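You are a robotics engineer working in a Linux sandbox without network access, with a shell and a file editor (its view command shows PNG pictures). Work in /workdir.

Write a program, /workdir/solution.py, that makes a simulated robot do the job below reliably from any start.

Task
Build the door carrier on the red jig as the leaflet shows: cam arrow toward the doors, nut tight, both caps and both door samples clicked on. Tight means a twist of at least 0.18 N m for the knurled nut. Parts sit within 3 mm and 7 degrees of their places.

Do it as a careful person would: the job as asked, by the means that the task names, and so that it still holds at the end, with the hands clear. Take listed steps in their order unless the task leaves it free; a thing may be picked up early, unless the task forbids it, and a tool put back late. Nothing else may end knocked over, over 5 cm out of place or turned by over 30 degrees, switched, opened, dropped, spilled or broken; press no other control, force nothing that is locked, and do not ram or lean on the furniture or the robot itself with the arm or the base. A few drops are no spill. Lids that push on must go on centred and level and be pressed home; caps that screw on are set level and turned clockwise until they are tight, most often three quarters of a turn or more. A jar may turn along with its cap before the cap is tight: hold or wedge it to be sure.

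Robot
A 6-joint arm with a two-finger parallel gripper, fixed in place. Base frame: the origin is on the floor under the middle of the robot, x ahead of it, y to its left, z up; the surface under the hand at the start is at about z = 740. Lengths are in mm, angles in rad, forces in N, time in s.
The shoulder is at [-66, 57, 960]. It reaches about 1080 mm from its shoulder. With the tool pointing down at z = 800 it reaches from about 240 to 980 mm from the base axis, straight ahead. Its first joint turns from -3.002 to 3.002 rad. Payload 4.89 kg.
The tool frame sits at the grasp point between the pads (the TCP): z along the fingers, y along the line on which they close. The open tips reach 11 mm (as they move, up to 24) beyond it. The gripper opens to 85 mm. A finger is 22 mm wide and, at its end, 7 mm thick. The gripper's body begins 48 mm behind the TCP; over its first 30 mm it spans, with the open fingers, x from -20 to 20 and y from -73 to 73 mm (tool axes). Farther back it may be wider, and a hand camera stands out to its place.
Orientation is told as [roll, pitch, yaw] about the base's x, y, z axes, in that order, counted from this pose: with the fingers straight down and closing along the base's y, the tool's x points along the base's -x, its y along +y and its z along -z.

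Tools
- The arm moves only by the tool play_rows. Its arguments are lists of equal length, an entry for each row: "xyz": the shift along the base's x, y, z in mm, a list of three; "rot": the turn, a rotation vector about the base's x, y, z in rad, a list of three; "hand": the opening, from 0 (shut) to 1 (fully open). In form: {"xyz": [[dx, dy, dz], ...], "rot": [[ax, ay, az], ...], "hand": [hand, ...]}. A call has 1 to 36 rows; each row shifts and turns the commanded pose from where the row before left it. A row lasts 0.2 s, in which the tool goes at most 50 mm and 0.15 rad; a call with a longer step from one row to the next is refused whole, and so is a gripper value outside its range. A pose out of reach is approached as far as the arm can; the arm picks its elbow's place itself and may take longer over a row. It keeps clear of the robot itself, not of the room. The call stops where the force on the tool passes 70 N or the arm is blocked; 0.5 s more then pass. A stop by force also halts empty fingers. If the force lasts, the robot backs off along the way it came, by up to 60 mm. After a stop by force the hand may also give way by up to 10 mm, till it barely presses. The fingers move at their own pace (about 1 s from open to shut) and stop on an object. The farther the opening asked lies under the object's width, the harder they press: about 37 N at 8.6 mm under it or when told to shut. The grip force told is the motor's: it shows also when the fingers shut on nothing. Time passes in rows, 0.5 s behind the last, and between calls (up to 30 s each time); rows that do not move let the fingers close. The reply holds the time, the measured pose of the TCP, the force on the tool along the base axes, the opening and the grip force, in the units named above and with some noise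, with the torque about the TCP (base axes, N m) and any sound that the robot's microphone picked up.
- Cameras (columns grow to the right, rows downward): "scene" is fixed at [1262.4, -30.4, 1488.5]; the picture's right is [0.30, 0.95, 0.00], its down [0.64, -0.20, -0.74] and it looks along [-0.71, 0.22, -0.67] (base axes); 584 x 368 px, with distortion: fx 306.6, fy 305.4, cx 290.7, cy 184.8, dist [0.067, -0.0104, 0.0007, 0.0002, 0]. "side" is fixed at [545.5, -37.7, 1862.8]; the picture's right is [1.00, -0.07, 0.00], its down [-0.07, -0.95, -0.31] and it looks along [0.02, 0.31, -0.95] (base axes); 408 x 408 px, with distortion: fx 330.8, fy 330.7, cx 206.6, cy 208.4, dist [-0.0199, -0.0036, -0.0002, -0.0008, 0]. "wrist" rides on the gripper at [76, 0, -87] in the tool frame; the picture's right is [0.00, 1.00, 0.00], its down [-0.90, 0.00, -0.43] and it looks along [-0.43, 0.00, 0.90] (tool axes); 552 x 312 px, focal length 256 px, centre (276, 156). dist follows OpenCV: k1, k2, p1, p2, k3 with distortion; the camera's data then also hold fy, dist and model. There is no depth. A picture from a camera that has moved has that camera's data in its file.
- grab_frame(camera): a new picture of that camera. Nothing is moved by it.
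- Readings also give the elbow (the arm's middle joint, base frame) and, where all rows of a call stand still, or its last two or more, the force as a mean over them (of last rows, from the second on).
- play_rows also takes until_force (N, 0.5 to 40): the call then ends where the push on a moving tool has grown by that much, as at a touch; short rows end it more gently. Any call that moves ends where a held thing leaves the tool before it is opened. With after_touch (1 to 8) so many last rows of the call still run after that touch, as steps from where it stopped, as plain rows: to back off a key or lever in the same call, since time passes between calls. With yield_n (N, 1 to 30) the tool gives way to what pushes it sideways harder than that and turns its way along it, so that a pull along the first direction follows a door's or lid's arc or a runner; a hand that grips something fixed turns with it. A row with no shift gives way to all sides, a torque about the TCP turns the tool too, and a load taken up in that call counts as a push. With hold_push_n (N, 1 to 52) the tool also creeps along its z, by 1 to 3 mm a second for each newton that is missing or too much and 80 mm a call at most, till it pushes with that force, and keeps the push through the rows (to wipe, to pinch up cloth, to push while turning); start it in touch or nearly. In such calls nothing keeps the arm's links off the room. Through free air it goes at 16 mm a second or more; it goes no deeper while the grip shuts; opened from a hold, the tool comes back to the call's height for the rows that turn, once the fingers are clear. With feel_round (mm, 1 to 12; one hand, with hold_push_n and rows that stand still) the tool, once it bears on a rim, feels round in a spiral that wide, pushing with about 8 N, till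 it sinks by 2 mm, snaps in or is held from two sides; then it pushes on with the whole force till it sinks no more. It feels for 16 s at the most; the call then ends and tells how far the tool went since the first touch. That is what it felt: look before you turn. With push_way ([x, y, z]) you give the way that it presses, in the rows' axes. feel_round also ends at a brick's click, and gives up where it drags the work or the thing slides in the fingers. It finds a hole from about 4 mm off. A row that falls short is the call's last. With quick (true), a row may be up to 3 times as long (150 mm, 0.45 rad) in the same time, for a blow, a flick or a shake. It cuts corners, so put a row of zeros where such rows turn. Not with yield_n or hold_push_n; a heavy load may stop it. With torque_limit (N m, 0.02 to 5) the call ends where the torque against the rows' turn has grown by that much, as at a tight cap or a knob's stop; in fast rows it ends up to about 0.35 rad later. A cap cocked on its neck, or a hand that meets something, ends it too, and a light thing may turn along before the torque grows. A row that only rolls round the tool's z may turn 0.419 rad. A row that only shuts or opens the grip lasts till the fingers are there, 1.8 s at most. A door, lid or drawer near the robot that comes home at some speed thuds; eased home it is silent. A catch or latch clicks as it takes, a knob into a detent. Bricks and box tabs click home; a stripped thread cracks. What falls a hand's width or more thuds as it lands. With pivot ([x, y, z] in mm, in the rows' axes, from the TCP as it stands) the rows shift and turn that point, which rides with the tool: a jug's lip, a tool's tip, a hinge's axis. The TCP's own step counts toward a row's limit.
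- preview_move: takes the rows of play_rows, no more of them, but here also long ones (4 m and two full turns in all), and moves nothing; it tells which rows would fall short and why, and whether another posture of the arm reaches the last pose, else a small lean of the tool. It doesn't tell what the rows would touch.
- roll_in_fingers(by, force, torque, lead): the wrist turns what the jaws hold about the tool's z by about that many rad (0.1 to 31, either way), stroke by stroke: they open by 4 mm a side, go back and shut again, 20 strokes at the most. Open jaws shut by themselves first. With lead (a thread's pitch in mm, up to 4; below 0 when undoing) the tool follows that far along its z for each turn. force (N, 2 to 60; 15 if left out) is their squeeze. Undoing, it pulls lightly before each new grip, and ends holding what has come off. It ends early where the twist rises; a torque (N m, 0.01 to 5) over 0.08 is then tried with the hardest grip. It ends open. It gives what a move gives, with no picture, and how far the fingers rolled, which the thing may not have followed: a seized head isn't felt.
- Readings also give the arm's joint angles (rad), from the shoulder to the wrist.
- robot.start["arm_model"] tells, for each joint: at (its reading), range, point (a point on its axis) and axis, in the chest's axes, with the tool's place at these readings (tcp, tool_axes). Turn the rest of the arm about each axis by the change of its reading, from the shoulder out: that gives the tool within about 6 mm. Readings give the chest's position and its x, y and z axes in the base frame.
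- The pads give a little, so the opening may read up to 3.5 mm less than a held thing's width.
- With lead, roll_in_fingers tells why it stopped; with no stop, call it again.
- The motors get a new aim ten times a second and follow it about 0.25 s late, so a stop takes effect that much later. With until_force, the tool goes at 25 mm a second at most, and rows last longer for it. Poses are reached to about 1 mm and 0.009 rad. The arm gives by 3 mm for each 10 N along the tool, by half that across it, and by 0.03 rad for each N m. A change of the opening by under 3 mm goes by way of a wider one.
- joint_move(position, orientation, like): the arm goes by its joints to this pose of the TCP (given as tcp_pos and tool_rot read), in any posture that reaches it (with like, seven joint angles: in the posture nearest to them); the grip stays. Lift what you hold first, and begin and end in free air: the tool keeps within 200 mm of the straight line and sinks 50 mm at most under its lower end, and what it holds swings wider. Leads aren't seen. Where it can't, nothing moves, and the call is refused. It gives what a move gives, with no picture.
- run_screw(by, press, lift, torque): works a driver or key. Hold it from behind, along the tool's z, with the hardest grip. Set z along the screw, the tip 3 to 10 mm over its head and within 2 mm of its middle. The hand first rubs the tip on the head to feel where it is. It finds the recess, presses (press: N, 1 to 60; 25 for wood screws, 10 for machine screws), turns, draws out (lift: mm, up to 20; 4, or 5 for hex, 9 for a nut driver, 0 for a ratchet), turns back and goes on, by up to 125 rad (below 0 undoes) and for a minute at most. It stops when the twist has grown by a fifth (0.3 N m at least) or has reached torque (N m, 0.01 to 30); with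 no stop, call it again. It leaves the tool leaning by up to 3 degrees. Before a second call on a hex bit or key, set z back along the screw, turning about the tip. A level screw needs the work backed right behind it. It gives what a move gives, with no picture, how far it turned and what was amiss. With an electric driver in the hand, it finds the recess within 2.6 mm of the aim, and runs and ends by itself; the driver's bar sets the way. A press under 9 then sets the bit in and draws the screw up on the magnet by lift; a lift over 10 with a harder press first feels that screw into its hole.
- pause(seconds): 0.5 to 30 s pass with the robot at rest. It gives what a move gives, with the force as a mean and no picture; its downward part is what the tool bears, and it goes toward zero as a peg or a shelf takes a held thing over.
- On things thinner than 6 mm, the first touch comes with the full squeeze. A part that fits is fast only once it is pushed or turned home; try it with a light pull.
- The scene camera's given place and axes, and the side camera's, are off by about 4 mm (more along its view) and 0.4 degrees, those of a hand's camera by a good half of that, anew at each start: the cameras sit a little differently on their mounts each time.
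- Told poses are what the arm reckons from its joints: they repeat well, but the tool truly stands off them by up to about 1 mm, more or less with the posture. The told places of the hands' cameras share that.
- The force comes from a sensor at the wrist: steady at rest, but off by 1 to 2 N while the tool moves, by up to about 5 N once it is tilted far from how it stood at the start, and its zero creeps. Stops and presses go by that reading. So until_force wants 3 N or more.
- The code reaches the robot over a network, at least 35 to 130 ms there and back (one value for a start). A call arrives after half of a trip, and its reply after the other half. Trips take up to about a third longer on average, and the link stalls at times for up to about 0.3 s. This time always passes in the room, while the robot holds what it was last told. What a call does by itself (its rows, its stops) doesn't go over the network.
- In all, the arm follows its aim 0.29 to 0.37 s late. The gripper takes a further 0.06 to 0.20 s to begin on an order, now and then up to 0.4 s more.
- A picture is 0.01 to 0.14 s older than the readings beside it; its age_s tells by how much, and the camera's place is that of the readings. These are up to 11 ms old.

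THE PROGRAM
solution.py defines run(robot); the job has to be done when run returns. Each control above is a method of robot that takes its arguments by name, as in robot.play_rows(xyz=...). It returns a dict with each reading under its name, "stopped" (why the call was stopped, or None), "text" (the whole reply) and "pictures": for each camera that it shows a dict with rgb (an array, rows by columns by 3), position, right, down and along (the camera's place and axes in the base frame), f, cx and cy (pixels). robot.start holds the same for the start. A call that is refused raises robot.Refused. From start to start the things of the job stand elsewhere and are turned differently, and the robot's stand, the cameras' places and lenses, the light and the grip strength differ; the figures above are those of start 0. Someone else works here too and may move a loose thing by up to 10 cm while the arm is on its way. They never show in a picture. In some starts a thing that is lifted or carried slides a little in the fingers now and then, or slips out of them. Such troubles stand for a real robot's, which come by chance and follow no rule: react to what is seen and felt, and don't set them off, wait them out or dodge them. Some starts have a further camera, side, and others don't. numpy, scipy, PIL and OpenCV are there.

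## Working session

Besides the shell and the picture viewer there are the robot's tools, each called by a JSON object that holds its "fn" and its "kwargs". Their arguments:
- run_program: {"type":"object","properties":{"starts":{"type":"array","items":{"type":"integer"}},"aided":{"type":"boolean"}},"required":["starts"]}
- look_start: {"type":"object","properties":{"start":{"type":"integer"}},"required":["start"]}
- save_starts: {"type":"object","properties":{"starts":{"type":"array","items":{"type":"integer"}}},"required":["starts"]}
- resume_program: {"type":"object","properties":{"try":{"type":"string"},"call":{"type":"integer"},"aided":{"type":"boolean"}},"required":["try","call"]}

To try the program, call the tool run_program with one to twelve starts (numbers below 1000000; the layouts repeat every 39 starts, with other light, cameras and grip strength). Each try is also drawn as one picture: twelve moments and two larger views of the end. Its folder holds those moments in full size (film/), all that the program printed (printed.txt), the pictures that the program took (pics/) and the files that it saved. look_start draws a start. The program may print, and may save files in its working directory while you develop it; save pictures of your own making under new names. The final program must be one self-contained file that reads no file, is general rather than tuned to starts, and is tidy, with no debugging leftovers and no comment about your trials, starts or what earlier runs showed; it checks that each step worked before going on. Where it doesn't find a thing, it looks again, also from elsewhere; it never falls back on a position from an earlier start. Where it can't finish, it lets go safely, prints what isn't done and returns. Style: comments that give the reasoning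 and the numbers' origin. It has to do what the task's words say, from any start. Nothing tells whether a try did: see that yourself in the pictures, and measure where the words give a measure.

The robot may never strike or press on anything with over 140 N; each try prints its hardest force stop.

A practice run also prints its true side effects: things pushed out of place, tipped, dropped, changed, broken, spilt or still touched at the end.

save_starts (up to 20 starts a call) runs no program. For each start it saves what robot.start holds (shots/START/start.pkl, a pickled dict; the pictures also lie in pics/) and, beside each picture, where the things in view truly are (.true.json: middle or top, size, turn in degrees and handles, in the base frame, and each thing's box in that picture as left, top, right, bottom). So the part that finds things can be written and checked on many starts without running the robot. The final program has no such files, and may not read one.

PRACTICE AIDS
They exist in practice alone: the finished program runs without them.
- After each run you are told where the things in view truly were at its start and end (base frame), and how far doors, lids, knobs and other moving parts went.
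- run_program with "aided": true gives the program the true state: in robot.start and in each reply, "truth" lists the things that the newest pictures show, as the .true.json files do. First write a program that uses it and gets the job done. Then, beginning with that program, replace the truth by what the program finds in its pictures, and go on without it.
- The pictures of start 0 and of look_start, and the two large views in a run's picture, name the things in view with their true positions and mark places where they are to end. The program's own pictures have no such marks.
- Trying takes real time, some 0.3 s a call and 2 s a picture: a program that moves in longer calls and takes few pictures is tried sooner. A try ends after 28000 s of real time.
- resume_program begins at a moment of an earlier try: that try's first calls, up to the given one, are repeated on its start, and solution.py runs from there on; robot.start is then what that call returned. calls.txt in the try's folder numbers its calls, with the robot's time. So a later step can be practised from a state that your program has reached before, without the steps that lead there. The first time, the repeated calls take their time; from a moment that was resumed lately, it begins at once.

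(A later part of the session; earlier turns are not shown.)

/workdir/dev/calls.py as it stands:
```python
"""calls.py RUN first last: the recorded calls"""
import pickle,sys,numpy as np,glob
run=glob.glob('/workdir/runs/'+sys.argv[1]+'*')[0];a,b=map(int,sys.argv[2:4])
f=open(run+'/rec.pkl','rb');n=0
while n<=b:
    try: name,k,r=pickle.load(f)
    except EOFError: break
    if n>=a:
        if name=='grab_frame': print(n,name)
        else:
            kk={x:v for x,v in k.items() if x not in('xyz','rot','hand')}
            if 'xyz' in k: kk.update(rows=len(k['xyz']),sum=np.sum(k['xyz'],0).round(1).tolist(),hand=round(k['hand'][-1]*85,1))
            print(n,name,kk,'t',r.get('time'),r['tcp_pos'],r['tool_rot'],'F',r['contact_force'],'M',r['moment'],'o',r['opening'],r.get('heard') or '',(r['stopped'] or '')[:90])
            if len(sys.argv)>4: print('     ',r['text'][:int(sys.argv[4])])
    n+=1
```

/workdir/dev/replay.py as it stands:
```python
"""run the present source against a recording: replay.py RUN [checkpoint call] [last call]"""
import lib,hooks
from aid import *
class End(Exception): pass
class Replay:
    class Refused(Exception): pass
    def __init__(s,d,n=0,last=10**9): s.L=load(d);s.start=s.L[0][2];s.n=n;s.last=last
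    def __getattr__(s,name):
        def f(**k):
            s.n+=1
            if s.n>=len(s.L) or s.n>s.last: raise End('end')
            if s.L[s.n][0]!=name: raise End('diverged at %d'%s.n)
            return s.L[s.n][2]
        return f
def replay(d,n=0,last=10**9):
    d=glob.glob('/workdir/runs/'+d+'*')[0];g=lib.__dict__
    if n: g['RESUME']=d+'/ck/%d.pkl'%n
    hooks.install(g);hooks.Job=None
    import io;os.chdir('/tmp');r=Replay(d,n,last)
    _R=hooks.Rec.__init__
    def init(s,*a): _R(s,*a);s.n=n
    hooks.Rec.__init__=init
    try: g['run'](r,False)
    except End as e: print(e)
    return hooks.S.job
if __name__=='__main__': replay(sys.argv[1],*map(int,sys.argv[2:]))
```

{"fn": "run_program", "kwargs": {"starts": [45,47,11,3,5,13,19,27,7,0,37,34], "aided": true}}

```text
start 45: the program ran to its end; ended at 822 s after 298 calls; force stops 0; side effects: none; picture: runs/019_start45/film.png
truly, at the start (base frame, mm): carrier jig middle [552.0, 425.0, 809.0], turned -45.0 degrees; carrier arm middle [312.0, 504.0, 791.0], turned -133.0 degrees; damper middle [116.0, 674.0, 749.0], turned 111.0 degrees; left door holder middle [153.0, 561.0, 765.0], turned 137.0 degrees; carrier arm middle [659.0, 198.0, 791.0], turned -138.0 degrees; damper middle [519.0, 93.0, 749.0], turned 155.0 degrees; pivot bush middle [739.0, 301.0, 756.0], turned -157.0 degrees; right door holder middle [711.0, 38.0, 765.0], turned 132.0 degrees; cam middle [402.0, 668.0, 758.0], turned -48.0 degrees; pivot cap middle [410.0, 363.0, 747.0], turned 81.0 degrees; door sample middle [306.0, 691.0, 802.0], turned -133.0 degrees; pivot cap middle [633.0, 79.0, 759.0], turned -103.0 degrees; door sample middle [846.0, 187.0, 802.0], turned 42.0 degrees; knurled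 nut middle [821.0, 13.0, 747.0], turned -38.0 degrees; parts board middle [740.0, 163.0, 762.0], turned -48.0 degrees
truly, at the end (base frame, mm): carrier jig middle [613.0, 446.0, 809.0], turned -48.0 degrees; carrier arm middle [518.0, 485.0, 847.0], turned 177.0 degrees; damper middle [658.0, 538.0, 849.0], turned 132.0 degrees; left door holder middle [434.0, 469.0, 852.0], turned -3.0 degrees; carrier arm middle [643.0, 347.0, 847.0], turned -93.0 degrees; damper middle [710.0, 480.0, 849.0], turned -48.0 degrees; right door holder middle [617.0, 265.0, 852.0], turned -94.0 degrees; cam middle [645.0, 474.0, 859.0], turned -48.0 degrees; pivot cap middle [638.0, 256.0, 874.0], turned 159.0 degrees; door sample middle [306.0, 691.0, 802.0], turned -133.0 degrees; pivot cap middle [633.0, 79.0, 759.0], turned -103.0 degrees; door sample middle [846.0, 187.0, 802.0], turned 42.0 degrees; knurled nut middle [650.0, 479.0, 872.0], turned -89.0 degrees; leaflet middle [740.0, 652.0, 873.0], turned -51.0 degrees; parts board middle [740.0, 163.0, 762.0], turned -48.0 degrees
truly, parts that move: brown mailer front wall turns from 90 (shut) to 0 (open) degrees: 0 at the start, 0 to 0 on the way, 0 at the end; brown mailer left front ear turns from 90 (shut) to 0 (open) degrees: -0 at the start, -0 to -0 on the way, -0 at the end; brown mailer right front ear turns from 90 (shut) to 0 (open) degrees: -0 at the start, -0 to -0 on the way, -0 at the end
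right damper: the damper slipped out of the fingers
left cap: no grip takes the cap to its seat
left cap: no grip takes the cap to its seat
left cap: no grip takes the cap to its seat
left cap: no grip takes the cap to its seat
left cap: no grip takes the cap to its seat
left cap: no grip takes the cap to its seat
left cap: no grip takes the cap to its seat
left cap: no grip takes the cap to its seat
Giving up: the left cap did not work out in 8 attempts. Not done: left cap, right door, left door.
cpu 80

start 47: the program ran to its end; ended at 182 s after 78 calls; force stops 8, the hardest at 70 N; side effects: wallx- is still touched; picture: runs/019_start47/film.png
truly, at the start (base frame, mm): carrier jig middle [552.0, 425.0, 809.0], turned -45.0 degrees; carrier arm middle [318.0, 516.0, 791.0], turned -136.0 degrees; damper middle [114.0, 654.0, 749.0], turned -1.0 degrees; pivot bush middle [286.0, 793.0, 744.0], turned -151.0 degrees; left door holder middle [162.0, 580.0, 765.0], turned 134.0 degrees; carrier arm middle [633.0, 183.0, 791.0], turned -136.0 degrees; damper middle [727.0, -41.0, 749.0], turned -77.0 degrees; pivot bush middle [820.0, 331.0, 744.0], turned -11.0 degrees; right door holder middle [692.0, 25.0, 765.0], turned 134.0 degrees; cam middle [190.0, 780.0, 746.0], turned -159.0 degrees; pivot cap middle [378.0, 762.0, 747.0], turned 40.0 degrees; door sample middle [320.0, 703.0, 802.0], turned -136.0 degrees; pivot cap middle [792.0, 268.0, 759.0], turned 32.0 degrees; door sample middle [819.0, 179.0, 802.0], turned 44.0 degrees; knurled nut middle [591.0, 55.0, 759.0], turned -44.0 degrees; parts board middle [715.0, 151.0, 762.0], turned -46.0 degrees
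truly, at the end (base frame, mm): carrier jig middle [552.0, 425.0, 809.0], turned -45.0 degrees; carrier arm middle [318.0, 516.0, 791.0], turned -136.0 degrees; damper middle [114.0, 654.0, 749.0], turned -1.0 degrees; pivot bush middle [286.0, 793.0, 744.0], turned -151.0 degrees; left door holder middle [162.0, 580.0, 765.0], turned 134.0 degrees; carrier arm middle [633.0, 183.0, 791.0], turned -136.0 degrees; damper middle [727.0, -41.0, 749.0], turned -77.0 degrees; pivot bush middle [820.0, 331.0, 744.0], turned -11.0 degrees; right door holder middle [692.0, 25.0, 765.0], turned 134.0 degrees; cam middle [190.0, 780.0, 746.0], turned -159.0 degrees; pivot cap middle [378.0, 762.0, 747.0], turned 40.0 degrees; door sample middle [320.0, 703.0, 802.0], turned -136.0 degrees; pivot cap middle [792.0, 268.0, 759.0], turned 32.0 degrees; door sample middle [819.0, 179.0, 802.0], turned 44.0 degrees; knurled nut middle [591.0, 55.0, 759.0], turned -44.0 degrees; parts board middle [288.0, 599.0, 762.0], turned -46.0 degrees
truly, parts that move: brown mailer front wall turns from 90 (shut) to 0 (open) degrees: 0 at the start, 0 to 0 on the way, 0 at the end
search for the parts: the hand was stopped on its way: stopped in row 20: the force on the tool passed its limit at 70 N (the readings are from after the stop); the commanded pose is now the measured one
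search for the parts: the hand was stopped on its way: stopped in row 4: the force on the tool passed its limit at 70 N (the readings are from after the stop); the commanded pose is now the measured one
search for the parts: the hand was stopped on its way: stopped in row 4: the force on the tool passed its limit at 70 N (the readings are from after the stop); the commanded pose is now the measured one
search for the parts: the hand was stopped on its way: stopped in row 3: the force on the tool passed its limit at 70 N (the readings are from after the stop); the commanded pose is now the measured one
search for the parts: the hand was stopped on its way: stopped in row 4: the force on the tool passed its limit at 70 N (the readings are from after the stop); the commanded pose is now the measured one
search for the parts: the hand was stopped on its way: stopped in row 5: the force on the tool passed its limit at 70 N (the readings are from after the stop); the commanded pose is now the measured one
search for the parts: the hand was stopped on its way: stopped in row 5: the force on the tool passed its limit at 70 N (the readings are from after the stop); the commanded pose is now the measured one
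search for the parts: the hand was stopped on its way: stopped in row 8: the force on the tool passed its limit at 70 N (the readings are from after the stop); the commanded pose is now the measured one
Giving up: the search for the parts did not work out in 8 attempts. Not done: right arm, left arm, right damper, left damper, cam, nut, right bush, left bush, right holder, left holder, right cap, left cap, right door, left door.
cpu 46

start 11: the program ran to its end; ended at 1037 s after 368 calls; force stops 0; side effects: none; picture: runs/019_start11/film.png
truly, at the start (base frame, mm): carrier jig middle [568.0, 572.0, 809.0], turned 131.0 degrees; carrier arm middle [285.0, 656.0, 791.0], turned -133.0 degrees; damper middle [324.0, 568.0, 749.0], turned -42.0 degrees; pivot bush middle [370.0, 921.0, 744.0], turned -123.0 degrees; left door holder middle [126.0, 713.0, 765.0], turned 137.0 degrees; carrier arm middle [649.0, 324.0, 791.0], turned -135.0 degrees; damper middle [763.0, 118.0, 749.0], turned -108.0 degrees; pivot bush middle [406.0, 497.0, 744.0], turned 120.0 degrees; right door holder middle [711.0, 167.0, 765.0], turned 135.0 degrees; cam middle [412.0, 792.0, 758.0], turned 112.0 degrees; pivot cap middle [143.0, 638.0, 759.0], turned -34.0 degrees; door sample middle [278.0, 843.0, 802.0], turned -133.0 degrees; pivot cap middle [776.0, 194.0, 759.0], turned 139.0 degrees; door sample middle [836.0, 324.0, 802.0], turned 45.0 degrees; knurled nut middle [805.0, 492.0, 747.0], turned 31.0 degrees; parts board middle [251.0, 738.0, 762.0], turned -43.0 degrees
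truly, at the end (base frame, mm): carrier jig middle [504.0, 515.0, 809.0], turned 130.0 degrees; carrier arm middle [476.0, 614.0, 847.0], turned 86.0 degrees; damper middle [406.0, 484.0, 849.0], turned 130.0 degrees; pivot bush middle [687.0, 464.0, 835.0], turned 109.0 degrees; left door holder middle [683.0, 486.0, 852.0], turned 173.0 degrees; carrier arm middle [597.0, 472.0, 847.0], turned -5.0 degrees; damper middle [458.0, 424.0, 849.0], turned -50.0 degrees; pivot bush middle [483.0, 704.0, 835.0], turned 111.0 degrees; right door holder middle [503.0, 697.0, 852.0], turned 88.0 degrees; cam middle [471.0, 487.0, 859.0], turned 130.0 degrees; pivot cap middle [482.0, 704.0, 874.0], turned -83.0 degrees; door sample middle [696.0, 542.0, 814.0], turned 173.0 degrees; pivot cap middle [687.0, 464.0, 874.0], turned 117.0 degrees; door sample middle [561.0, 702.0, 814.0], turned 88.0 degrees; knurled nut middle [466.0, 483.0, 872.0], turned -31.0 degrees; leaflet middle [731.0, 807.0, 873.0], turned -34.0 degrees
The door carrier is built.
cpu 103

start 3: the program ran to its end; ended at 948 s after 363 calls; force stops 0; side effects: none; picture: runs/019_start3/film.png
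truly, at the start (base frame, mm): carrier jig middle [552.0, 425.0, 809.0], turned -45.0 degrees; carrier arm middle [265.0, 536.0, 791.0], turned -134.0 degrees; damper middle [398.0, 674.0, 761.0], turned 22.0 degrees; pivot bush middle [307.0, 652.0, 756.0], turned 26.0 degrees; left door holder middle [107.0, 595.0, 765.0], turned 136.0 degrees; carrier arm middle [649.0, 183.0, 791.0], turned -135.0 degrees; damper middle [475.0, 148.0, 749.0], turned 129.0 degrees; pivot bush middle [826.0, 8.0, 744.0], turned 151.0 degrees; right door holder middle [711.0, 26.0, 765.0], turned 135.0 degrees; cam middle [518.0, 792.0, 746.0], turned -104.0 degrees; pivot cap middle [238.0, 379.0, 747.0], turned -1.0 degrees; door sample middle [261.0, 723.0, 802.0], turned -134.0 degrees; pivot cap middle [899.0, 109.0, 747.0], turned 63.0 degrees; door sample middle [836.0, 182.0, 802.0], turned 45.0 degrees; knurled nut middle [767.0, 357.0, 755.0], turned -71.0 degrees; parts board middle [732.0, 152.0, 762.0], turned -45.0 degrees
truly, at the end (base frame, mm): carrier jig middle [469.0, 405.0, 809.0], turned -49.0 degrees; carrier arm middle [375.0, 447.0, 847.0], turned 176.0 degrees; damper middle [567.0, 438.0, 849.0], turned -49.0 degrees; pivot bush middle [285.0, 453.0, 835.0], turned -69.0 degrees; left door holder middle [290.0, 432.0, 852.0], turned -4.0 degrees; carrier arm middle [498.0, 307.0, 847.0], turned -94.0 degrees; damper middle [514.0, 498.0, 849.0], turned 131.0 degrees; pivot bush middle [492.0, 216.0, 835.0], turned -139.0 degrees; right door holder middle [471.0, 225.0, 852.0], turned -94.0 degrees; cam middle [502.0, 434.0, 859.0], turned -49.0 degrees; pivot cap middle [492.0, 217.0, 874.0], turned 32.0 degrees; door sample middle [279.0, 375.0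, 814.0], turned -4.0 degrees; pivot cap middle [285.0, 453.0, 874.0], turned -84.0 degrees; door sample middle [414.0, 222.0, 814.0], turned -94.0 degrees; knurled nut middle [506.0, 438.0, 872.0], turned -153.0 degrees; parts board middle [233.0, 618.0, 762.0], turned -44.0 degrees
The door carrier is built.
cpu 93

start 5: the program ran to its end; ended at 888 s after 328 calls; force stops 0; side effects: none; picture: runs/019_start5/film.png
truly, at the start (base frame, mm): carrier jig middle [459.0, 379.0, 809.0], turned -122.0 degrees; carrier arm middle [274.0, 557.0, 791.0], turned -135.0 degrees; damper middle [102.0, 720.0, 749.0], turned -57.0 degrees; pivot bush middle [259.0, 442.0, 744.0], turned -73.0 degrees; left door holder middle [117.0, 619.0, 765.0], turned 135.0 degrees; carrier arm middle [612.0, 234.0, 791.0], turned -136.0 degrees; damper middle [832.0, 110.0, 749.0], turned -65.0 degrees; pivot bush middle [600.0, 22.0, 744.0], turned 46.0 degrees; right door holder middle [671.0, 76.0, 765.0], turned 134.0 degrees; cam middle [417.0, 806.0, 746.0], turned 161.0 degrees; pivot cap middle [406.0, 586.0, 747.0], turned -26.0 degrees; door sample middle [274.0, 744.0, 802.0], turned -135.0 degrees; pivot cap middle [716.0, 340.0, 759.0], turned -26.0 degrees; door sample middle [799.0, 231.0, 802.0], turned 44.0 degrees; knurled nut middle [776.0, 35.0, 747.0], turned 114.0 degrees
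truly, at the end (base frame, mm): carrier jig middle [491.0, 359.0, 809.0], turned -122.0 degrees; carrier arm middle [503.0, 461.0, 847.0], turned 103.0 degrees; damper middle [591.0, 343.0, 849.0], turned 58.0 degrees; pivot bush middle [316.0, 282.0, 835.0], turned -164.0 degrees; left door holder middle [464.0, 539.0, 852.0], turned -78.0 degrees; carrier arm middle [404.0, 303.0, 847.0], turned -167.0 degrees; damper middle [550.0, 276.0, 849.0], turned -122.0 degrees; pivot bush middle [483.0, 549.0, 835.0], turned 118.0 degrees; right door holder middle [317.0, 304.0, 852.0], turned -165.0 degrees; cam middle [527.0, 336.0, 859.0], turned -122.0 degrees; pivot cap middle [316.0, 282.0, 874.0], turned 10.0 degrees; door sample middle [296.0, 358.0, 814.0], turned -165.0 degrees; pivot cap middle [483.0, 549.0, 874.0], turned -20.0 degrees; door sample middle [407.0, 533.0, 814.0], turned -78.0 degrees; knurled nut middle [533.0, 333.0, 872.0], turned -10.0 degrees; parts board middle [244.0, 640.0, 762.0], turned -45.0 degrees
The door carrier is built.
cpu 83

start 13: the program ran to its end; ended at 895 s after 328 calls; force stops 0; side effects: none; picture: runs/019_start13/film.png
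truly, at the start (base frame, mm): carrier jig middle [552.0, 425.0, 809.0], turned -45.0 degrees; carrier arm middle [310.0, 522.0, 791.0], turned -135.0 degrees; damper middle [250.0, 781.0, 747.0], turned -150.0 degrees; pivot bush middle [124.0, 662.0, 744.0], turned 108.0 degrees; left door holder middle [153.0, 584.0, 765.0], turned 135.0 degrees; carrier arm middle [649.0, 183.0, 791.0], turned -135.0 degrees; damper middle [416.0, 269.0, 749.0], turned -30.0 degrees; pivot bush middle [760.0, 355.0, 751.0], turned 57.0 degrees; right door holder middle [711.0, 26.0, 765.0], turned 135.0 degrees; cam middle [324.0, 355.0, 746.0], turned 66.0 degrees; pivot cap middle [169.0, 704.0, 747.0], turned 73.0 degrees; door sample middle [309.0, 709.0, 802.0], turned -135.0 degrees; pivot cap middle [730.0, 195.0, 759.0], turned 152.0 degrees; door sample middle [836.0, 182.0, 802.0], turned 45.0 degrees; knurled nut middle [934.0, 141.0, 747.0], turned 25.0 degrees; parts board middle [732.0, 152.0, 762.0], turned -45.0 degrees
truly, at the end (base frame, mm): carrier jig middle [552.0, 424.0, 809.0], turned -45.0 degrees; carrier arm middle [454.0, 460.0, 847.0], turned 180.0 degrees; damper middle [590.0, 518.0, 849.0], turned 135.0 degrees; pivot bush middle [364.0, 460.0, 835.0], turned 15.0 degrees; left door holder middle [370.0, 439.0, 852.0], turned 0.0 degrees; carrier arm middle [587.0, 327.0, 847.0], turned -90.0 degrees; damper middle [646.0, 462.0, 849.0], turned -45.0 degrees; pivot bush middle [586.0, 237.0, 835.0], turned 15.0 degrees; right door holder middle [565.0, 244.0, 852.0], turned -90.0 degrees; cam middle [581.0, 454.0, 859.0], turned -45.0 degrees; pivot cap middle [364.0, 460.0, 874.0], turned 117.0 degrees; door sample middle [364.0, 382.0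, 814.0], turned 0.0 degrees; pivot cap middle [586.0, 237.0, 874.0], turned -164.0 degrees; door sample middle [508.0, 237.0, 814.0], turned -90.0 degrees; knurled nut middle [587.0, 458.0, 872.0], turned -88.0 degrees; parts board middle [279.0, 605.0, 762.0], turned -45.0 degrees
The door carrier is built.
cpu 70

start 19: the program ran to its end; ended at 1067 s after 392 calls; force stops 0; side effects: dc cap r on the floor; picture: runs/019_start19/film.png
truly, at the start (base frame, mm): carrier jig middle [623.0, 458.0, 809.0], turned -123.0 degrees; carrier arm middle [416.0, 628.0, 791.0], turned -135.0 degrees; damper middle [329.0, 864.0, 749.0], turned 79.0 degrees; pivot bush middle [438.0, 562.0, 744.0], turned -110.0 degrees; left door holder middle [259.0, 690.0, 765.0], turned 135.0 degrees; carrier arm middle [755.0, 289.0, 791.0], turned -135.0 degrees; damper middle [963.0, 157.0, 749.0], turned -36.0 degrees; pivot bush middle [865.0, 405.0, 756.0], turned -152.0 degrees; right door holder middle [817.0, 132.0, 765.0], turned 135.0 degrees; cam middle [552.0, 760.0, 758.0], turned -6.0 degrees; pivot cap middle [467.0, 898.0, 747.0], turned 172.0 degrees; door sample middle [415.0, 815.0, 802.0], turned -135.0 degrees; pivot cap middle [802.0, 401.0, 752.0], turned -136.0 degrees; door sample middle [942.0, 288.0, 802.0], turned 45.0 degrees; knurled nut middle [897.0, 459.0, 747.0], turned 147.0 degrees
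truly, at the end (base frame, mm): carrier jig middle [623.0, 458.0, 809.0], turned -123.0 degrees; carrier arm middle [637.0, 560.0, 847.0], turned 102.0 degrees; damper middle [724.0, 439.0, 849.0], turned 58.0 degrees; pivot bush middle [448.0, 384.0, 835.0], turned -67.0 degrees; left door holder middle [598.0, 637.0, 852.0], turned -78.0 degrees; carrier arm middle [536.0, 403.0, 847.0], turned -168.0 degrees; damper middle [682.0, 373.0, 849.0], turned -122.0 degrees; pivot bush middle [617.0, 647.0, 835.0], turned -64.0 degrees; right door holder middle [450.0, 406.0, 852.0], turned -168.0 degrees; cam middle [659.0, 434.0, 859.0], turned -123.0 degrees; pivot cap middle [448.0, 384.0, 874.0], turned 146.0 degrees; door sample middle [167.0, 772.0, 790.0], turned -120.0 degrees; pivot cap middle [35.0, 737.0, 10.0], turned 110.0 degrees; door sample middle [942.0, 288.0, 802.0], turned 45.0 degrees; knurled nut middle [665.0, 431.0, 872.0], turned 110.0 degrees; parts board middle [838.0, 258.0, 762.0], turned -45.0 degrees
right damper: the damper does not go in
left damper: the damper slipped out of the fingers
right cap: the cap is not where it was
left cap: no grip takes the cap to its seat
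left cap: no grip takes the cap to its seat
left cap: no grip takes the cap to its seat
left cap: no grip takes the cap to its seat
left cap: no grip takes the cap to its seat
left cap: no grip takes the cap to its seat
left cap: no grip takes the cap to its seat
left cap: no grip takes the cap to its seat
Giving up: the left cap did not work out in 8 attempts. Not done: left cap, right door, left door.
cpu 120

start 27: the program ran to its end; ended at 1599 s after 757 calls; force stops 0; side effects: none; picture: runs/019_start27/film.png
truly, at the start (base frame, mm): carrier jig middle [622.0, 425.0, 809.0], turned -45.0 degrees; carrier arm middle [350.0, 520.0, 791.0], turned -135.0 degrees; damper middle [418.0, 307.0, 749.0], turned -43.0 degrees; pivot bush middle [240.0, 539.0, 756.0], turned -69.0 degrees; left door holder middle [193.0, 581.0, 765.0], turned 135.0 degrees; carrier arm middle [720.0, 183.0, 791.0], turned -135.0 degrees; damper middle [874.0, 361.0, 747.0], turned 123.0 degrees; pivot bush middle [931.0, 106.0, 751.0], turned -25.0 degrees; right door holder middle [782.0, 26.0, 765.0], turned 135.0 degrees; cam middle [581.0, 790.0, 746.0], turned 152.0 degrees; pivot cap middle [464.0, 558.0, 750.0], turned 40.0 degrees; door sample middle [349.0, 707.0, 802.0], turned -135.0 degrees; pivot cap middle [944.0, 63.0, 747.0], turned 135.0 degrees; door sample middle [907.0, 182.0, 802.0], turned 45.0 degrees; knurled nut middle [804.0, 151.0, 759.0], turned -122.0 degrees; parts board middle [803.0, 152.0, 762.0], turned -45.0 degrees
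truly, at the end (base frame, mm): carrier jig middle [622.0, 425.0, 809.0], turned -45.0 degrees; carrier arm middle [526.0, 460.0, 847.0], turned -180.0 degrees; damper middle [717.0, 464.0, 849.0], turned -45.0 degrees; pivot bush middle [240.0, 539.0, 756.0], turned -69.0 degrees; left door holder middle [193.0, 581.0, 765.0], turned 135.0 degrees; carrier arm middle [658.0, 328.0, 847.0], turned -90.0 degrees; damper middle [127.0, 691.0, 747.0], turned -122.0 degrees; pivot bush middle [931.0, 106.0, 751.0], turned -25.0 degrees; right door holder middle [782.0, 26.0, 765.0], turned 135.0 degrees; cam middle [581.0, 790.0, 746.0], turned 152.0 degrees; pivot cap middle [464.0, 558.0, 750.0], turned 40.0 degrees; door sample middle [349.0, 707.0, 802.0], turned -135.0 degrees; pivot cap middle [944.0, 63.0, 747.0], turned 135.0 degrees; door sample middle [907.0, 182.0, 802.0], turned 45.0 degrees; knurled nut middle [804.0, 151.0, 759.0], turned -122.0 degrees; parts board middle [319.0, 603.0, 762.0], turned -45.0 degrees
left damper: no grip takes the damper to its seat
left damper: no grip takes the damper to its seat
left damper: no grip takes the damper to its seat
left damper: no grip takes the damper to its seat
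left damper: no grip takes the damper to its seat
left damper: no grip takes the damper to its seat
left damper: no grip takes the damper to its seat
left damper: the damper slipped out of the fingers
Giving up: the left damper did not work out in 8 attempts. Not done: left damper, cam, nut, right bush, left bush, right holder, left holder, right cap, left cap, right door, left door.
cpu 274

start 7: the program ran to its end; ended at 481 s after 205 calls; force stops 0; side effects: none; picture: runs/019_start7/film.png
truly, at the start (base frame, mm): carrier jig middle [729.0, 460.0, 809.0], turned -45.0 degrees; carrier arm middle [476.0, 603.0, 791.0], turned -137.0 degrees; damper middle [562.0, 292.0, 749.0], turned 171.0 degrees; pivot bush middle [508.0, 713.0, 756.0], turned 113.0 degrees; left door holder middle [321.0, 669.0, 765.0], turned 133.0 degrees; carrier arm middle [840.0, 227.0, 791.0], turned -139.0 degrees; damper middle [653.0, 189.0, 749.0], turned -44.0 degrees; pivot bush middle [822.0, 23.0, 744.0], turned 41.0 degrees; right door holder middle [892.0, 66.0, 765.0], turned 131.0 degrees; cam middle [600.0, 728.0, 758.0], turned -108.0 degrees; pivot cap middle [402.0, 638.0, 759.0], turned -173.0 degrees; door sample middle [480.0, 790.0, 802.0], turned -137.0 degrees; pivot cap middle [968.0, 95.0, 759.0], turned -42.0 degrees; door sample middle [1027.0, 214.0, 802.0], turned 41.0 degrees; knurled nut middle [1062.0, 135.0, 747.0], turned -81.0 degrees
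truly, at the end (base frame, mm): carrier jig middle [729.0, 460.0, 809.0], turned -45.0 degrees; carrier arm middle [632.0, 495.0, 847.0], turned -180.0 degrees; damper middle [824.0, 498.0, 849.0], turned -45.0 degrees; pivot bush middle [508.0, 713.0, 756.0], turned 113.0 degrees; left door holder middle [321.0, 669.0, 765.0], turned 133.0 degrees; carrier arm middle [764.0, 363.0, 847.0], turned -90.0 degrees; damper middle [767.0, 555.0, 849.0], turned 135.0 degrees; pivot bush middle [822.0, 23.0, 744.0], turned 41.0 degrees; right door holder middle [892.0, 66.0, 765.0], turned 131.0 degrees; cam middle [759.0, 490.0, 859.0], turned -45.0 degrees; pivot cap middle [402.0, 638.0, 759.0], turned -173.0 degrees; door sample middle [480.0, 790.0, 802.0], turned -137.0 degrees; pivot cap middle [968.0, 95.0, 759.0], turned -42.0 degrees; door sample middle [1027.0, 214.0, 802.0], turned 41.0 degrees; knurled nut middle [1062.0, 135.0, 747.0], turned -81.0 degrees; leaflet middle [979.0, 595.0, 873.0], turned -53.0 degrees
right arm: the arm slipped out of the fingers
cam: the cam slipped out of the fingers
nut: no grip takes the nut to its seat
nut: no grip takes the nut to its seat
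nut: no grip takes the nut to its seat
nut: no grip takes the nut to its seat
nut: no grip takes the nut to its seat
nut: no grip takes the nut to its seat
nut: no grip takes the nut to its seat
nut: no grip takes the nut to its seat
Giving up: the nut did not work out in 8 attempts. Not done: nut, right bush, left bush, right holder, left holder, right cap, left cap, right door, left door.
cpu 131

start 0: the program ran to its end; ended at 836 s after 305 calls; force stops 0; side effects: none; picture: runs/019_start0/film.png
truly, at the start (base frame, mm): carrier jig middle [587.0, 389.0, 809.0], turned -45.0 degrees; carrier arm middle [337.0, 492.0, 791.0], turned -134.0 degrees; damper middle [247.0, 524.0, 761.0], turned 36.0 degrees; pivot bush middle [221.0, 778.0, 744.0], turned -43.0 degrees; left door holder middle [180.0, 552.0, 765.0], turned 136.0 degrees; carrier arm middle [685.0, 147.0, 791.0], turned -135.0 degrees; damper middle [847.0, 25.0, 760.0], turned 112.0 degrees; pivot bush middle [880.0, 324.0, 744.0], turned 163.0 degrees; right door holder middle [746.0, -10.0, 765.0], turned 135.0 degrees; cam middle [479.0, 639.0, 757.0], turned -81.0 degrees; pivot cap middle [289.0, 573.0, 759.0], turned 97.0 degrees; door sample middle [335.0, 679.0, 802.0], turned -134.0 degrees; pivot cap middle [523.0, 162.0, 747.0], turned -51.0 degrees; door sample middle [872.0, 147.0, 802.0], turned 45.0 degrees; knurled nut middle [933.0, 75.0, 747.0], turned 121.0 degrees; parts board middle [306.0, 574.0, 762.0], turned -44.0 degrees
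truly, at the end (base frame, mm): carrier jig middle [587.0, 389.0, 809.0], turned -45.0 degrees; carrier arm middle [490.0, 425.0, 847.0], turned 179.0 degrees; damper middle [682.0, 428.0, 849.0], turned -45.0 degrees; pivot bush middle [400.0, 426.0, 835.0], turned -134.0 degrees; left door holder middle [406.0, 404.0, 852.0], turned -1.0 degrees; carrier arm middle [623.0, 292.0, 847.0], turned -90.0 degrees; damper middle [626.0, 484.0, 849.0], turned 135.0 degrees; pivot bush middle [623.0, 202.0, 835.0], turned -166.0 degrees; right door holder middle [601.0, 208.0, 852.0], turned -89.0 degrees; cam middle [617.0, 419.0, 859.0], turned -46.0 degrees; pivot cap middle [400.0, 426.0, 874.0], turned -174.0 degrees; door sample middle [399.0, 347.0, 814.0], turned -1.0 degrees; pivot cap middle [622.0, 202.0, 874.0], turned 39.0 degrees; door sample middle [544.0, 201.0, 814.0], turned -89.0 degrees; knurled nut middle [622.0, 424.0, 872.0], turned 10.0 degrees; parts board middle [306.0, 574.0, 762.0], turned -44.0 degrees
The door carrier is built.
cpu 65

start 37: the program ran to its end; ended at 318 s after 114 calls; force stops 0; side effects: none; picture: runs/019_start37/film.png
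truly, at the start (base frame, mm): carrier jig middle [552.0, 495.0, 809.0], turned -45.0 degrees; carrier arm middle [310.0, 593.0, 791.0], turned -135.0 degrees; damper middle [209.0, 790.0, 749.0], turned -116.0 degrees; pivot bush middle [109.0, 725.0, 744.0], turned -37.0 degrees; left door holder middle [153.0, 654.0, 765.0], turned 135.0 degrees; carrier arm middle [649.0, 253.0, 791.0], turned -135.0 degrees; damper middle [423.0, 370.0, 749.0], turned 167.0 degrees; pivot bush middle [611.0, 281.0, 753.0], turned -137.0 degrees; right door holder middle [711.0, 97.0, 765.0], turned 135.0 degrees; cam middle [188.0, 579.0, 758.0], turned -158.0 degrees; pivot cap middle [324.0, 532.0, 750.0], turned -139.0 degrees; door sample middle [309.0, 780.0, 802.0], turned -135.0 degrees; pivot cap middle [517.0, 166.0, 747.0], turned -15.0 degrees; door sample middle [836.0, 253.0, 802.0], turned 45.0 degrees; knurled nut middle [836.0, 110.0, 747.0], turned 113.0 degrees; parts board middle [279.0, 675.0, 762.0], turned -45.0 degrees
truly, at the end (base frame, mm): carrier jig middle [552.0, 495.0, 809.0], turned -45.0 degrees; carrier arm middle [372.0, 569.0, 771.0], turned -127.0 degrees; left door holder middle [153.0, 654.0, 765.0], turned 135.0 degrees; carrier arm middle [587.0, 398.0, 847.0], turned -90.0 degrees; damper middle [423.0, 370.0, 749.0], turned 167.0 degrees; pivot bush middle [611.0, 281.0, 753.0], turned -137.0 degrees; right door holder middle [711.0, 97.0, 765.0], turned 135.0 degrees; cam middle [188.0, 579.0, 758.0], turned -158.0 degrees; pivot cap middle [433.0, 434.0, 747.0], turned -86.0 degrees; door sample middle [309.0, 780.0, 802.0], turned -135.0 degrees; pivot cap middle [517.0, 166.0, 747.0], turned -15.0 degrees; door sample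 middle [836.0, 253.0, 802.0], turned 45.0 degrees; knurled nut middle [836.0, 110.0, 747.0], turned 113.0 degrees; leaflet middle [825.0, 624.0, 873.0], turned -29.0 degrees; parts board middle [279.0, 675.0, 762.0], turned -45.0 degrees
left arm: the arm slipped out of the fingers
left arm: no grip takes the arm to its seat
left arm: no grip takes the arm to its seat
left arm: no grip takes the arm to its seat
left arm: no grip takes the arm to its seat
left arm: no grip takes the arm to its seat
left arm: no grip takes the arm to its seat
left arm: no grip takes the arm to its seat
Giving up: the left arm did not work out in 8 attempts. Not done: left arm, right damper, left damper, cam, nut, right bush, left bush, right holder, left holder, right cap, left cap, right door, left door.
cpu 125

start 34: the program ran to its end; ended at 1062 s after 418 calls; force stops 0; side effects: none; picture: runs/019_start34/film.png
truly, at the start (base frame, mm): carrier jig middle [743.0, 543.0, 809.0], turned 137.0 degrees; carrier arm middle [489.0, 657.0, 791.0], turned -143.0 degrees; damper middle [339.0, 545.0, 749.0], turned -62.0 degrees; pivot bush middle [605.0, 696.0, 752.0], turned 99.0 degrees; left door holder middle [341.0, 739.0, 765.0], turned 127.0 degrees; carrier arm middle [824.0, 297.0, 791.0], turned -135.0 degrees; damper middle [586.0, 300.0, 749.0], turned -69.0 degrees; pivot bush middle [922.0, 215.0, 756.0], turned 139.0 degrees; right door holder middle [885.0, 140.0, 765.0], turned 135.0 degrees; cam middle [645.0, 832.0, 752.0], turned -53.0 degrees; pivot cap middle [272.0, 623.0, 747.0], turned -153.0 degrees; door sample middle [513.0, 842.0, 802.0], turned -143.0 degrees; pivot cap middle [839.0, 46.0, 747.0], turned -22.0 degrees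; door sample middle [1011.0, 296.0, 802.0], turned 45.0 degrees; knurled nut middle [939.0, 85.0, 747.0], turned 170.0 degrees
truly, at the end (base frame, mm): carrier jig middle [667.0, 461.0, 809.0], turned 137.0 degrees; carrier arm middle [628.0, 556.0, 847.0], turned 92.0 degrees; damper middle [632.0, 365.0, 849.0], turned -43.0 degrees; pivot bush middle [856.0, 432.0, 835.0], turned -178.0 degrees; left door holder middle [848.0, 452.0, 852.0], turned -178.0 degrees; carrier arm middle [765.0, 429.0, 847.0], turned 2.0 degrees; damper middle [574.0, 419.0, 849.0], turned 137.0 degrees; pivot bush middle [624.0, 647.0, 835.0], turned 168.0 degrees; right door holder middle [645.0, 640.0, 852.0], turned 92.0 degrees; cam middle [638.0, 430.0, 859.0], turned 137.0 degrees; pivot cap middle [624.0, 646.0, 874.0], turned 165.0 degrees; door sample middle [853.0, 510.0, 814.0], turned -178.0 degrees; pivot cap middle [855.0, 432.0, 874.0], turned -42.0 degrees; door sample middle [702.0, 649.0, 814.0], turned 92.0 degrees; knurled nut middle [633.0, 424.0, 872.0], turned -117.0 degrees; leaflet middle [1000.0, 671.0, 873.0], turned -52.0 degrees
The door carrier is built.
cpu 119
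```

```bash
cd /workdir; echo 45; grep -n "slipped\|left the tool\|thud" runs/019_*/log.txt | grep -v ">>" | cut -c1-170; echo; sed -n '/===== left cap/,$p' runs/019_start45/log.txt | head -8 | cut -c1-170; grep "locate cap" runs/019_start45/log.txt | cut -c1-170; echo 47; tail -45 runs/019_start47/log.txt | head -14 | cut -c1-150
```

```text
45
runs/019_start19/log.txt:133:170 433/67    ! play_rows thud stopped in row 5: the held thing left the tool; the commanded pose is now the measured one
runs/019_start19/log.txt:136:171 434/67    ! play_rows thud 
runs/019_start19/log.txt:137:172 435/67    ! play_rows thud 
runs/019_start27/log.txt:391:756 1594/274    ! play_rows None stopped in row 5: the held thing left the tool; the commanded pose is now the measured one
runs/019_start37/log.txt:64:89 226/58    ! play_rows None stopped in row 10: the held thing left the tool; the commanded pose is now the measured one
runs/019_start45/log.txt:77:106 239/45    ! play_rows None stopped in row 10: the held thing left the tool; the commanded pose is now the measured one
runs/019_start7/log.txt:50:67 167/44    ! play_rows None stopped in row 7: the held thing left the tool; the commanded pose is now the measured one
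runs/019_start7/log.txt:124:164 354/63    ! play_rows None stopped in row 3: the held thing left the tool; the commanded pose is now the measured one

280 795/68 ===== left cap
280 795/69 >> left cap: no grip takes the cap to its seat
280 795/69 STOCK
283 799/69   large right board 1 [740.2 162.9 740.0] -48.75
283 799/69   refit refind right board 0.91 124 [-0.2 0.2 0.0 0.0 0.0 -0.0] 
283 799/69   refit refind right board 0.91 124 [0.0 -0.0 0.0 0.0 0.0 -0.0] 
285 803/71   large jig 2 [650.9 478.9 740.0] -48.45
285 803/71   refit refind jig 0.67 963 [-0.4 -0.6 0.0 0.0 0.0 -0.1] truth[-0.1 0.5 -0.1] t0
56 140/38   locate cap 1 0.82 0.59 lead 2.08 level True tilt 0.00 [410.5 363.7 740.0] truth[-0.5 -0.7 0.1] t0
58 143/40   locate cap 2 0.80 0.64 lead 2.38 level True tilt 0.00 [410.5 363.7 740.0] truth[-0.5 -0.7 0.1] t0
60 150/41   locate cap 1 0.52 0.42 lead 9.00 level False tilt 55.27 [363.9 1105.2 746.6] truth[49.7 -746.5 -3.6] t0
47
34 87/23   locate nut 1 0.76 0.59 lead 2.16 level True tilt 0.00 [591.4 54.8 752.0] truth[-0.4 0.2 -0.4] t0
36 90/24   locate nut 2 0.72 0.57 lead 7.06 level True tilt 0.00 [591.1 54.8 752.0] truth[-0.1 0.2 -0.4] t0
36 90/25   spot damper 10 [108.0 655.0 740.0] [728.0 -35.0 740.0]
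38 97/26   locate damper 1 0.61 0.71 lead 2.34 level True tilt 0.00 [108.3 654.5 740.0] truth[-0.8 -0.3 0.1] t0
40 100/28   locate damper 2 0.54 0.81 lead 2.17 level True tilt 0.00 [108.8 654.6 740.0] truth[-1.3 -0.4 0.1] t0
40 100/29   spot damper 10 [728.0 -35.0 740.0]
42 109/30   locate damper 1 0.54 0.68 lead 1.11 level True tilt 0.00 [726.5 -34.7 740.0] truth[-1.0 0.0 0.1] t0
44 112/32   locate damper 2 0.53 0.64 lead 1.29 level True tilt 0.00 [726.0 -34.8 740.0] truth[-0.4 0.2 0.1] t0
46 117/35   locate damper 3 0.49 0.72 lead 1.60 level True tilt 0.00 [726.1 -34.7 740.0] truth[-0.5 0.1 0.1] t0
46 117/36   spot bush 10 [821.0 332.0 740.0] [290.0 792.0 740.0]
48 125/37   locate bush 1 0.72 0.61 lead 5.25 level True tilt 0.00 [820.8 331.0 740.0] truth[-0.8 0.0 0.1] t0
50 128/38   locate bush 2 0.71 0.68 lead 5.70 level True tilt 0.00 [820.8 330.9 740.0] truth[-0.8 0.1 0.1] t0
50 128/38   spot bush 10 [290.0 792.0 740.0]
52 136/39   locate bush 1 0.87 0.66 lead 3.95 level True tilt 0.00 [287.3 792.0 740.0] truth[-1.3 1.0 0.1] t0
```

```bash
cd /workdir; echo 19; sed -n '/===== right cap/,$p' runs/019_start19/log.txt | grep -v "genexpr\|check_" | head -50 | cut -c1-150; grep "locate cap" runs/019_start19/log.txt | head -8| cut -c1-150
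```

```text
19
329 936/90 ===== right cap
329 936/98 PICK cap cost 3.78 lean [6.6 45.0] w 20.00 [10.8 0.0 25.9] open 33.00 to seat
332 951/98   refit pick cap 0.09 56 [0.5 -0.6 -0.0 -0.1 -0.1 -0.0] truth[-335.9 498.2 -4.9] t0
332 951/98 >> right cap: the cap is not where it was
332 951/98 STOCK
335 955/98   large right board 1 [837.9 257.7 740.0] 134.94
335 955/98   refit refind right board 0.88 148 [-0.0 0.4 0.0 0.0 0.0 0.1] 
335 955/98   refit refind right board 0.89 148 [-0.0 0.0 0.0 0.0 0.0 -0.0] 
337 958/99   large jig 2 [665.1 430.1 740.0] -122.86
337 958/100   refit refind jig 0.77 826 [0.1 0.5 0.0 0.0 0.0 -0.0] truth[0.4 0.5 -0.1] t0
337 958/100   refit refind jig 0.77 831 [-0.0 0.0 0.0 0.0 0.0 -0.1] truth[0.3 0.4 -0.2] t0
339 964/100   locate cap 1 0.06 0.11 lead 1.13 level False tilt 73.55 [790.5 364.1 749.1] truth[-322.7 527.3 -4.0] t0
339 964/100   spot cap 2 [1079.0 616.0 740.0] [1067.0 604.0 740.0] [989.0 543.0 740.0] [1030.0 576.0 740.0] [1004.0 556.0 740.0]
341 968/101   locate cap 1 0.47 0.52 lead 1.07 level False tilt 106.95 [1061.6 610.4 753.1] truth[-598.7 292.8 -4.1] t0
341 968/107 PICK door cost 0.28 lean [0.0 0.0] w 22.40 [25.5 -6.6 102.1] open 35.40 to [142.2 758.0 842.1]
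344 982/107   refit pick door 0.76 233 [-0.1 -0.1 -0.0 0.0 0.0 0.0] truth[-0.5 0.6 0.1] t90
348 990/107   refit pick door 0.70 151 [0.0 -0.3 -0.0 0.0 0.0 -0.2] truth[0.1 1.3 0.1] t89
349 993/107   held 23.20 [0.2 -0.4 0.0 0.1 -0.1 0.0]
349 993/107 LAY door
352 1002/108   touch lay_down [-0.0 -0.0 -17.0] True [-1.8 0.1 0.0]
356 1006/109   locate door 1 0.74 0.66 lead 2.13 level True tilt 0.00 [160.6 774.8 740.0] truth[0.1 0.9 0.1] t90
358 1010/111   locate door 2 0.73 0.77 lead 1.85 level True tilt 0.00 [160.4 774.7 740.0] truth[0.3 1.0 0.1] t90
358 1010/111 PICK cap cost 2.87 lean [30.0 30.0] w 20.00 [6.2 0.0 28.2] open 33.00 to seat
361 1018/112   refit pick cap 0.72 53 [-0.7 -0.1 -0.0 0.0 0.0 0.0] truth[0.5 1.3 0.1] t0
365 1025/112   refit pick cap 0.68 27 [0.0 -0.0 0.0 -0.0 0.0 0.0] truth[0.7 1.2 0.1] t0
366 1029/112   held 19.80 [0.6 -0.2 -0.9 0.3 0.1 -0.0]
372 1042/112   touch insert [0.0 0.0 -17.0] True [-3.8 -1.5 2.2]
373 1042/112    ! play_rows snap stopped in row 2: it sank and bears again, or is held from two sides; the commanded pose is now the measured o
373 1044/112 INSERTED right cap True short -0.12 off [1.6 0.3 -0.1] snap F [-2.9 -0.5 2.2]
376 1047/112   refit seated cap 0.72 58 [-0.5 0.0 -0.3 0.0 -0.0 0.0] truth[0.4 0.4 0.7] t0
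376 1047/112 >> right cap: on
376 1047/112 ===== left cap
376 1047/112 >> left cap: no grip takes the cap to its seat
376 1047/112 STOCK
379 1051/113   large jig 1 [664.9 429.8 740.0] -122.93
379 1051/113   refit refind jig 0.71 555 [0.1 0.1 0.0 0.0 0.0 -0.1] truth[0.5 0.8 -0.2] t0
379 1051/113   refit refind jig 0.71 558 [0.0 -0.1 0.0 0.0 0.0 -0.1] truth[0.5 0.8 -0.2] t0
379 1051/113 >> left cap: no grip takes the cap to its seat
379 1051/113 STOCK
381 1054/114   large jig 1 [664.9 429.7 740.0] -123.04
381 1054/114   refit refind jig 0.72 560 [0.0 -0.0 0.0 0.0 0.0 -0.0] truth[0.5 0.8 -0.2] t0
381 1054/115   refit refind jig 0.72 560 [0.0 -0.0 0.0 0.0 0.0 0.0] truth[0.4 0.8 -0.2] t0
381 1054/115 >> left cap: no grip takes the cap to its seat
381 1054/115 STOCK
383 1056/116   large jig 1 [664.9 429.8 740.0] -122.95
383 1056/116   refit refind jig 0.72 560 [-0.0 -0.0 0.0 0.0 0.0 -0.0] truth[0.5 0.8 -0.2] t0
383 1056/116   refit refind jig 0.72 557 [-0.0 -0.1 0.0 0.0 0.0 -0.1] truth[0.5 0.8 -0.2] t0
383 1056/116 >> left cap: no grip takes the cap to its seat
383 1056/116 STOCK
385 1059/117   large jig 1 [664.9 429.7 740.0] -123.04
44 123/39   locate cap 1 0.86 0.51 lead 1.40 level False tilt 11.48 [465.8 898.3 743.2] truth[0.3 0.6 -3.0] t0
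46 128/40   locate cap 2 0.77 0.57 lead 1.27 level True tilt 0.00 [467.0 896.5 740.0] truth[0.0 1.5 0.1] t0
48 132/41   locate cap 3 0.79 0.57 lead 1.48 level True tilt 0.00 [467.2 896.8 740.0] truth[-0.2 1.2 0.1] t0
50 139/43   locate cap 1 0.48 0.60 lead 1.07 level False tilt 108.88 [804.5 396.2 753.3] truth[0.2 -1.2 0.9] t45
52 143/45   locate cap 2 0.71 0.61 lead 2.19 level False tilt 39.67 [805.9 397.7 746.6] truth[-0.4 0.6 0.1] t45
339 964/100   locate cap 1 0.06 0.11 lead 1.13 level False tilt 73.55 [790.5 364.1 749.1] truth[-322.7 527.3 -4.0] t0
341 968/101   locate cap 1 0.47 0.52 lead 1.07 level False tilt 106.95 [1061.6 610.4 753.1] truth[-598.7 292.8 -4.1] t0
```

```bash
cd /workdir; for r in 19:170 27:756 37:89 45:106 7:67 7:164; do IFS=: read a b <<<$r; echo "== $a"; python dev/calls.py 019_start$a/ $((b-3)) $b 2>/dev/null | cut -c1-175 ; done 2>&1 | head -5; sed -i "s#run=glob.glob('/workdir/runs/'+sys.argv\[1\]+'\*')\[0\]#run=sorted(glob.glob('/workdir/runs/'+sys.argv[1]+'*'))[0]#" dev/calls.py;  sed -i "s#d=glob.glob('/workdir/runs/'+d+'\*')\[0\]#d=sorted(glob.glob('/workdir/runs/'+d+'*'))[0]#" dev/replay.py; for r in 19:170 27:756 37:89 45:106 7:67 7:164; do IFS=: read a b <<<$r; echo "== $a"; python dev/calls.py 019_start$a $((b-3)) $b | grep -v grab | sed 's/ M \[[^]]*\]//' | cut -c1-185 ; done
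```

```text
== 19
== 27
== 37
== 45
== 7
== 19
168 play_rows {'until_force': 14, 'rows': 13, 'sum': [0.0, 0.0, 25.0], 'hand': 38.0} t 426.5 [328.6, 857.4, 799.3] [0.0, -0.002, -0.185] F [-1.0, 0.2, -0.7] o 50.2  
169 play_rows {'rows': 27, 'sum': [392.0, -423.1, 146.8], 'hand': 38.0} t 433.1 [719.8, 433.7, 946.6] [0.0, -0.005, -0.567] F [-1.3, 0.2, -0.1] o 50.2  
170 play_rows {'until_force': 10, 'rows': 9, 'sum': [0.0, 0.0, -40.0], 'hand': 38.0} t 434.5 [719.4, 433.7, 936.1] [0.0, -0.005, -0.567] F [-0.8, 0.2, 0.1] o 38.0 thud stopped in row 5:
== 27
753 play_rows {'rows': 1, 'sum': [0.0, 0.0, 0.0], 'hand': 6.0} t 1590.7 [129.0, 694.6, 765.0] [-0.002, 0.002, 1.014] F [0.1, 0.5, 1.7] o 19.2  
755 play_rows {'until_force': 14, 'rows': 13, 'sum': [0.0, 0.0, 25.0], 'hand': 6.0} t 1594.4 [129.1, 694.8, 790.1] [-0.002, 0.002, 1.014] F [-0.5, 0.5, 0.9] o 19.2  
756 play_rows {'rows': 5, 'sum': [0.8, 0.5, 30.5], 'hand': 6.0} t 1596.4 [130.7, 695.5, 820.5] [-0.002, 0.002, 1.045] F [0.0, 0.8, 1.1] o 5.6  stopped in row 5: the held thing left the 
== 37
86 play_rows {'rows': 1, 'sum': [0.0, 0.0, 0.0], 'hand': 24.0} t 222.8 [312.8, 594.6, 787.9] [0.002, 0.0, 0.784] F [-0.2, -0.3, 0.4] o 35.9  
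88 play_rows {'until_force': 14, 'rows': 13, 'sum': [0.0, 0.0, 25.0], 'hand': 24.0} t 226.2 [312.7, 594.8, 812.6] [0.0, 0.0, 0.784] F [0.0, -0.4, -2.2] o 35.9  
89 play_rows {'rows': 10, 'sum': [141.6, -65.3, 110.8], 'hand': 24.0} t 228.8 [434.5, 538.5, 917.2] [0.004, 0.011, 0.107] F [-0.3, -0.5, 0.8] o 24.6  stopped in row 10: the held thing l
== 45
103 play_rows {'rows': 1, 'sum': [0.0, 0.0, 0.0], 'hand': 2.0} t 235.7 [524.6, 90.5, 772.8] [0.002, -0.002, -0.438] F [-0.1, 0.1, -0.3] o 13.9  
105 play_rows {'until_force': 14, 'rows': 13, 'sum': [0.0, 0.0, 25.0], 'hand': 2.0} t 239.2 [524.6, 90.4, 797.4] [0.002, 0.0, -0.438] F [0.0, 0.0, -0.8] o 13.9  
106 play_rows {'rows': 23, 'sum': [181.1, 393.0, 145.4], 'hand': 2.0} t 241.9 [687.1, 175.9, 848.9] [-0.002, 0.003, 0.485] F [0.5, 0.4, -1.1] o 2.9  stopped in row 10: the held thing le
== 7
64 play_rows {'rows': 1, 'sum': [0.0, 0.0, 0.0], 'hand': 24.0} t 163.7 [842.9, 228.3, 788.4] [0.002, 0.002, 0.723] F [-0.6, -1.1, 3.9] o 35.9  
66 play_rows {'until_force': 14, 'rows': 13, 'sum': [0.0, 0.0, 25.0], 'hand': 24.0} t 167.1 [842.5, 228.3, 813.1] [0.002, 0.002, 0.723] F [0.1, -0.4, -1.9] o 35.9  
67 play_rows {'rows': 10, 'sum': [-77.8, 136.0, 110.3], 'hand': 24.0} t 169.2 [805.5, 292.4, 871.0] [0.002, -0.002, 1.112] F [-0.5, 0.6, 0.8] o 24.4  stopped in row 7: the held thing le
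== 7
161 play_rows {'rows': 1, 'sum': [0.0, 0.0, 0.0], 'hand': 44.0} t 350.6 [576.1, 724.5, 773.7] [-0.007, -0.002, -0.002] F [0.7, 0.0, 1.7] o 55.6  
163 play_rows {'until_force': 14, 'rows': 13, 'sum': [0.0, 0.0, 25.0], 'hand': 44.0} t 354.0 [575.7, 724.8, 797.8] [-0.007, -0.002, -0.002] F [0.3, -0.6, 0.4] o 55.6  
164 play_rows {'rows': 14, 'sum': [187.0, -230.2, 163.9], 'hand': 44.0} t 355.2 [586.7, 712.8, 798.0] [-0.009, -0.002, 0.047] F [1.6, -1.2, 0.7] o 43.9  stopped in row 3: the held thing
```

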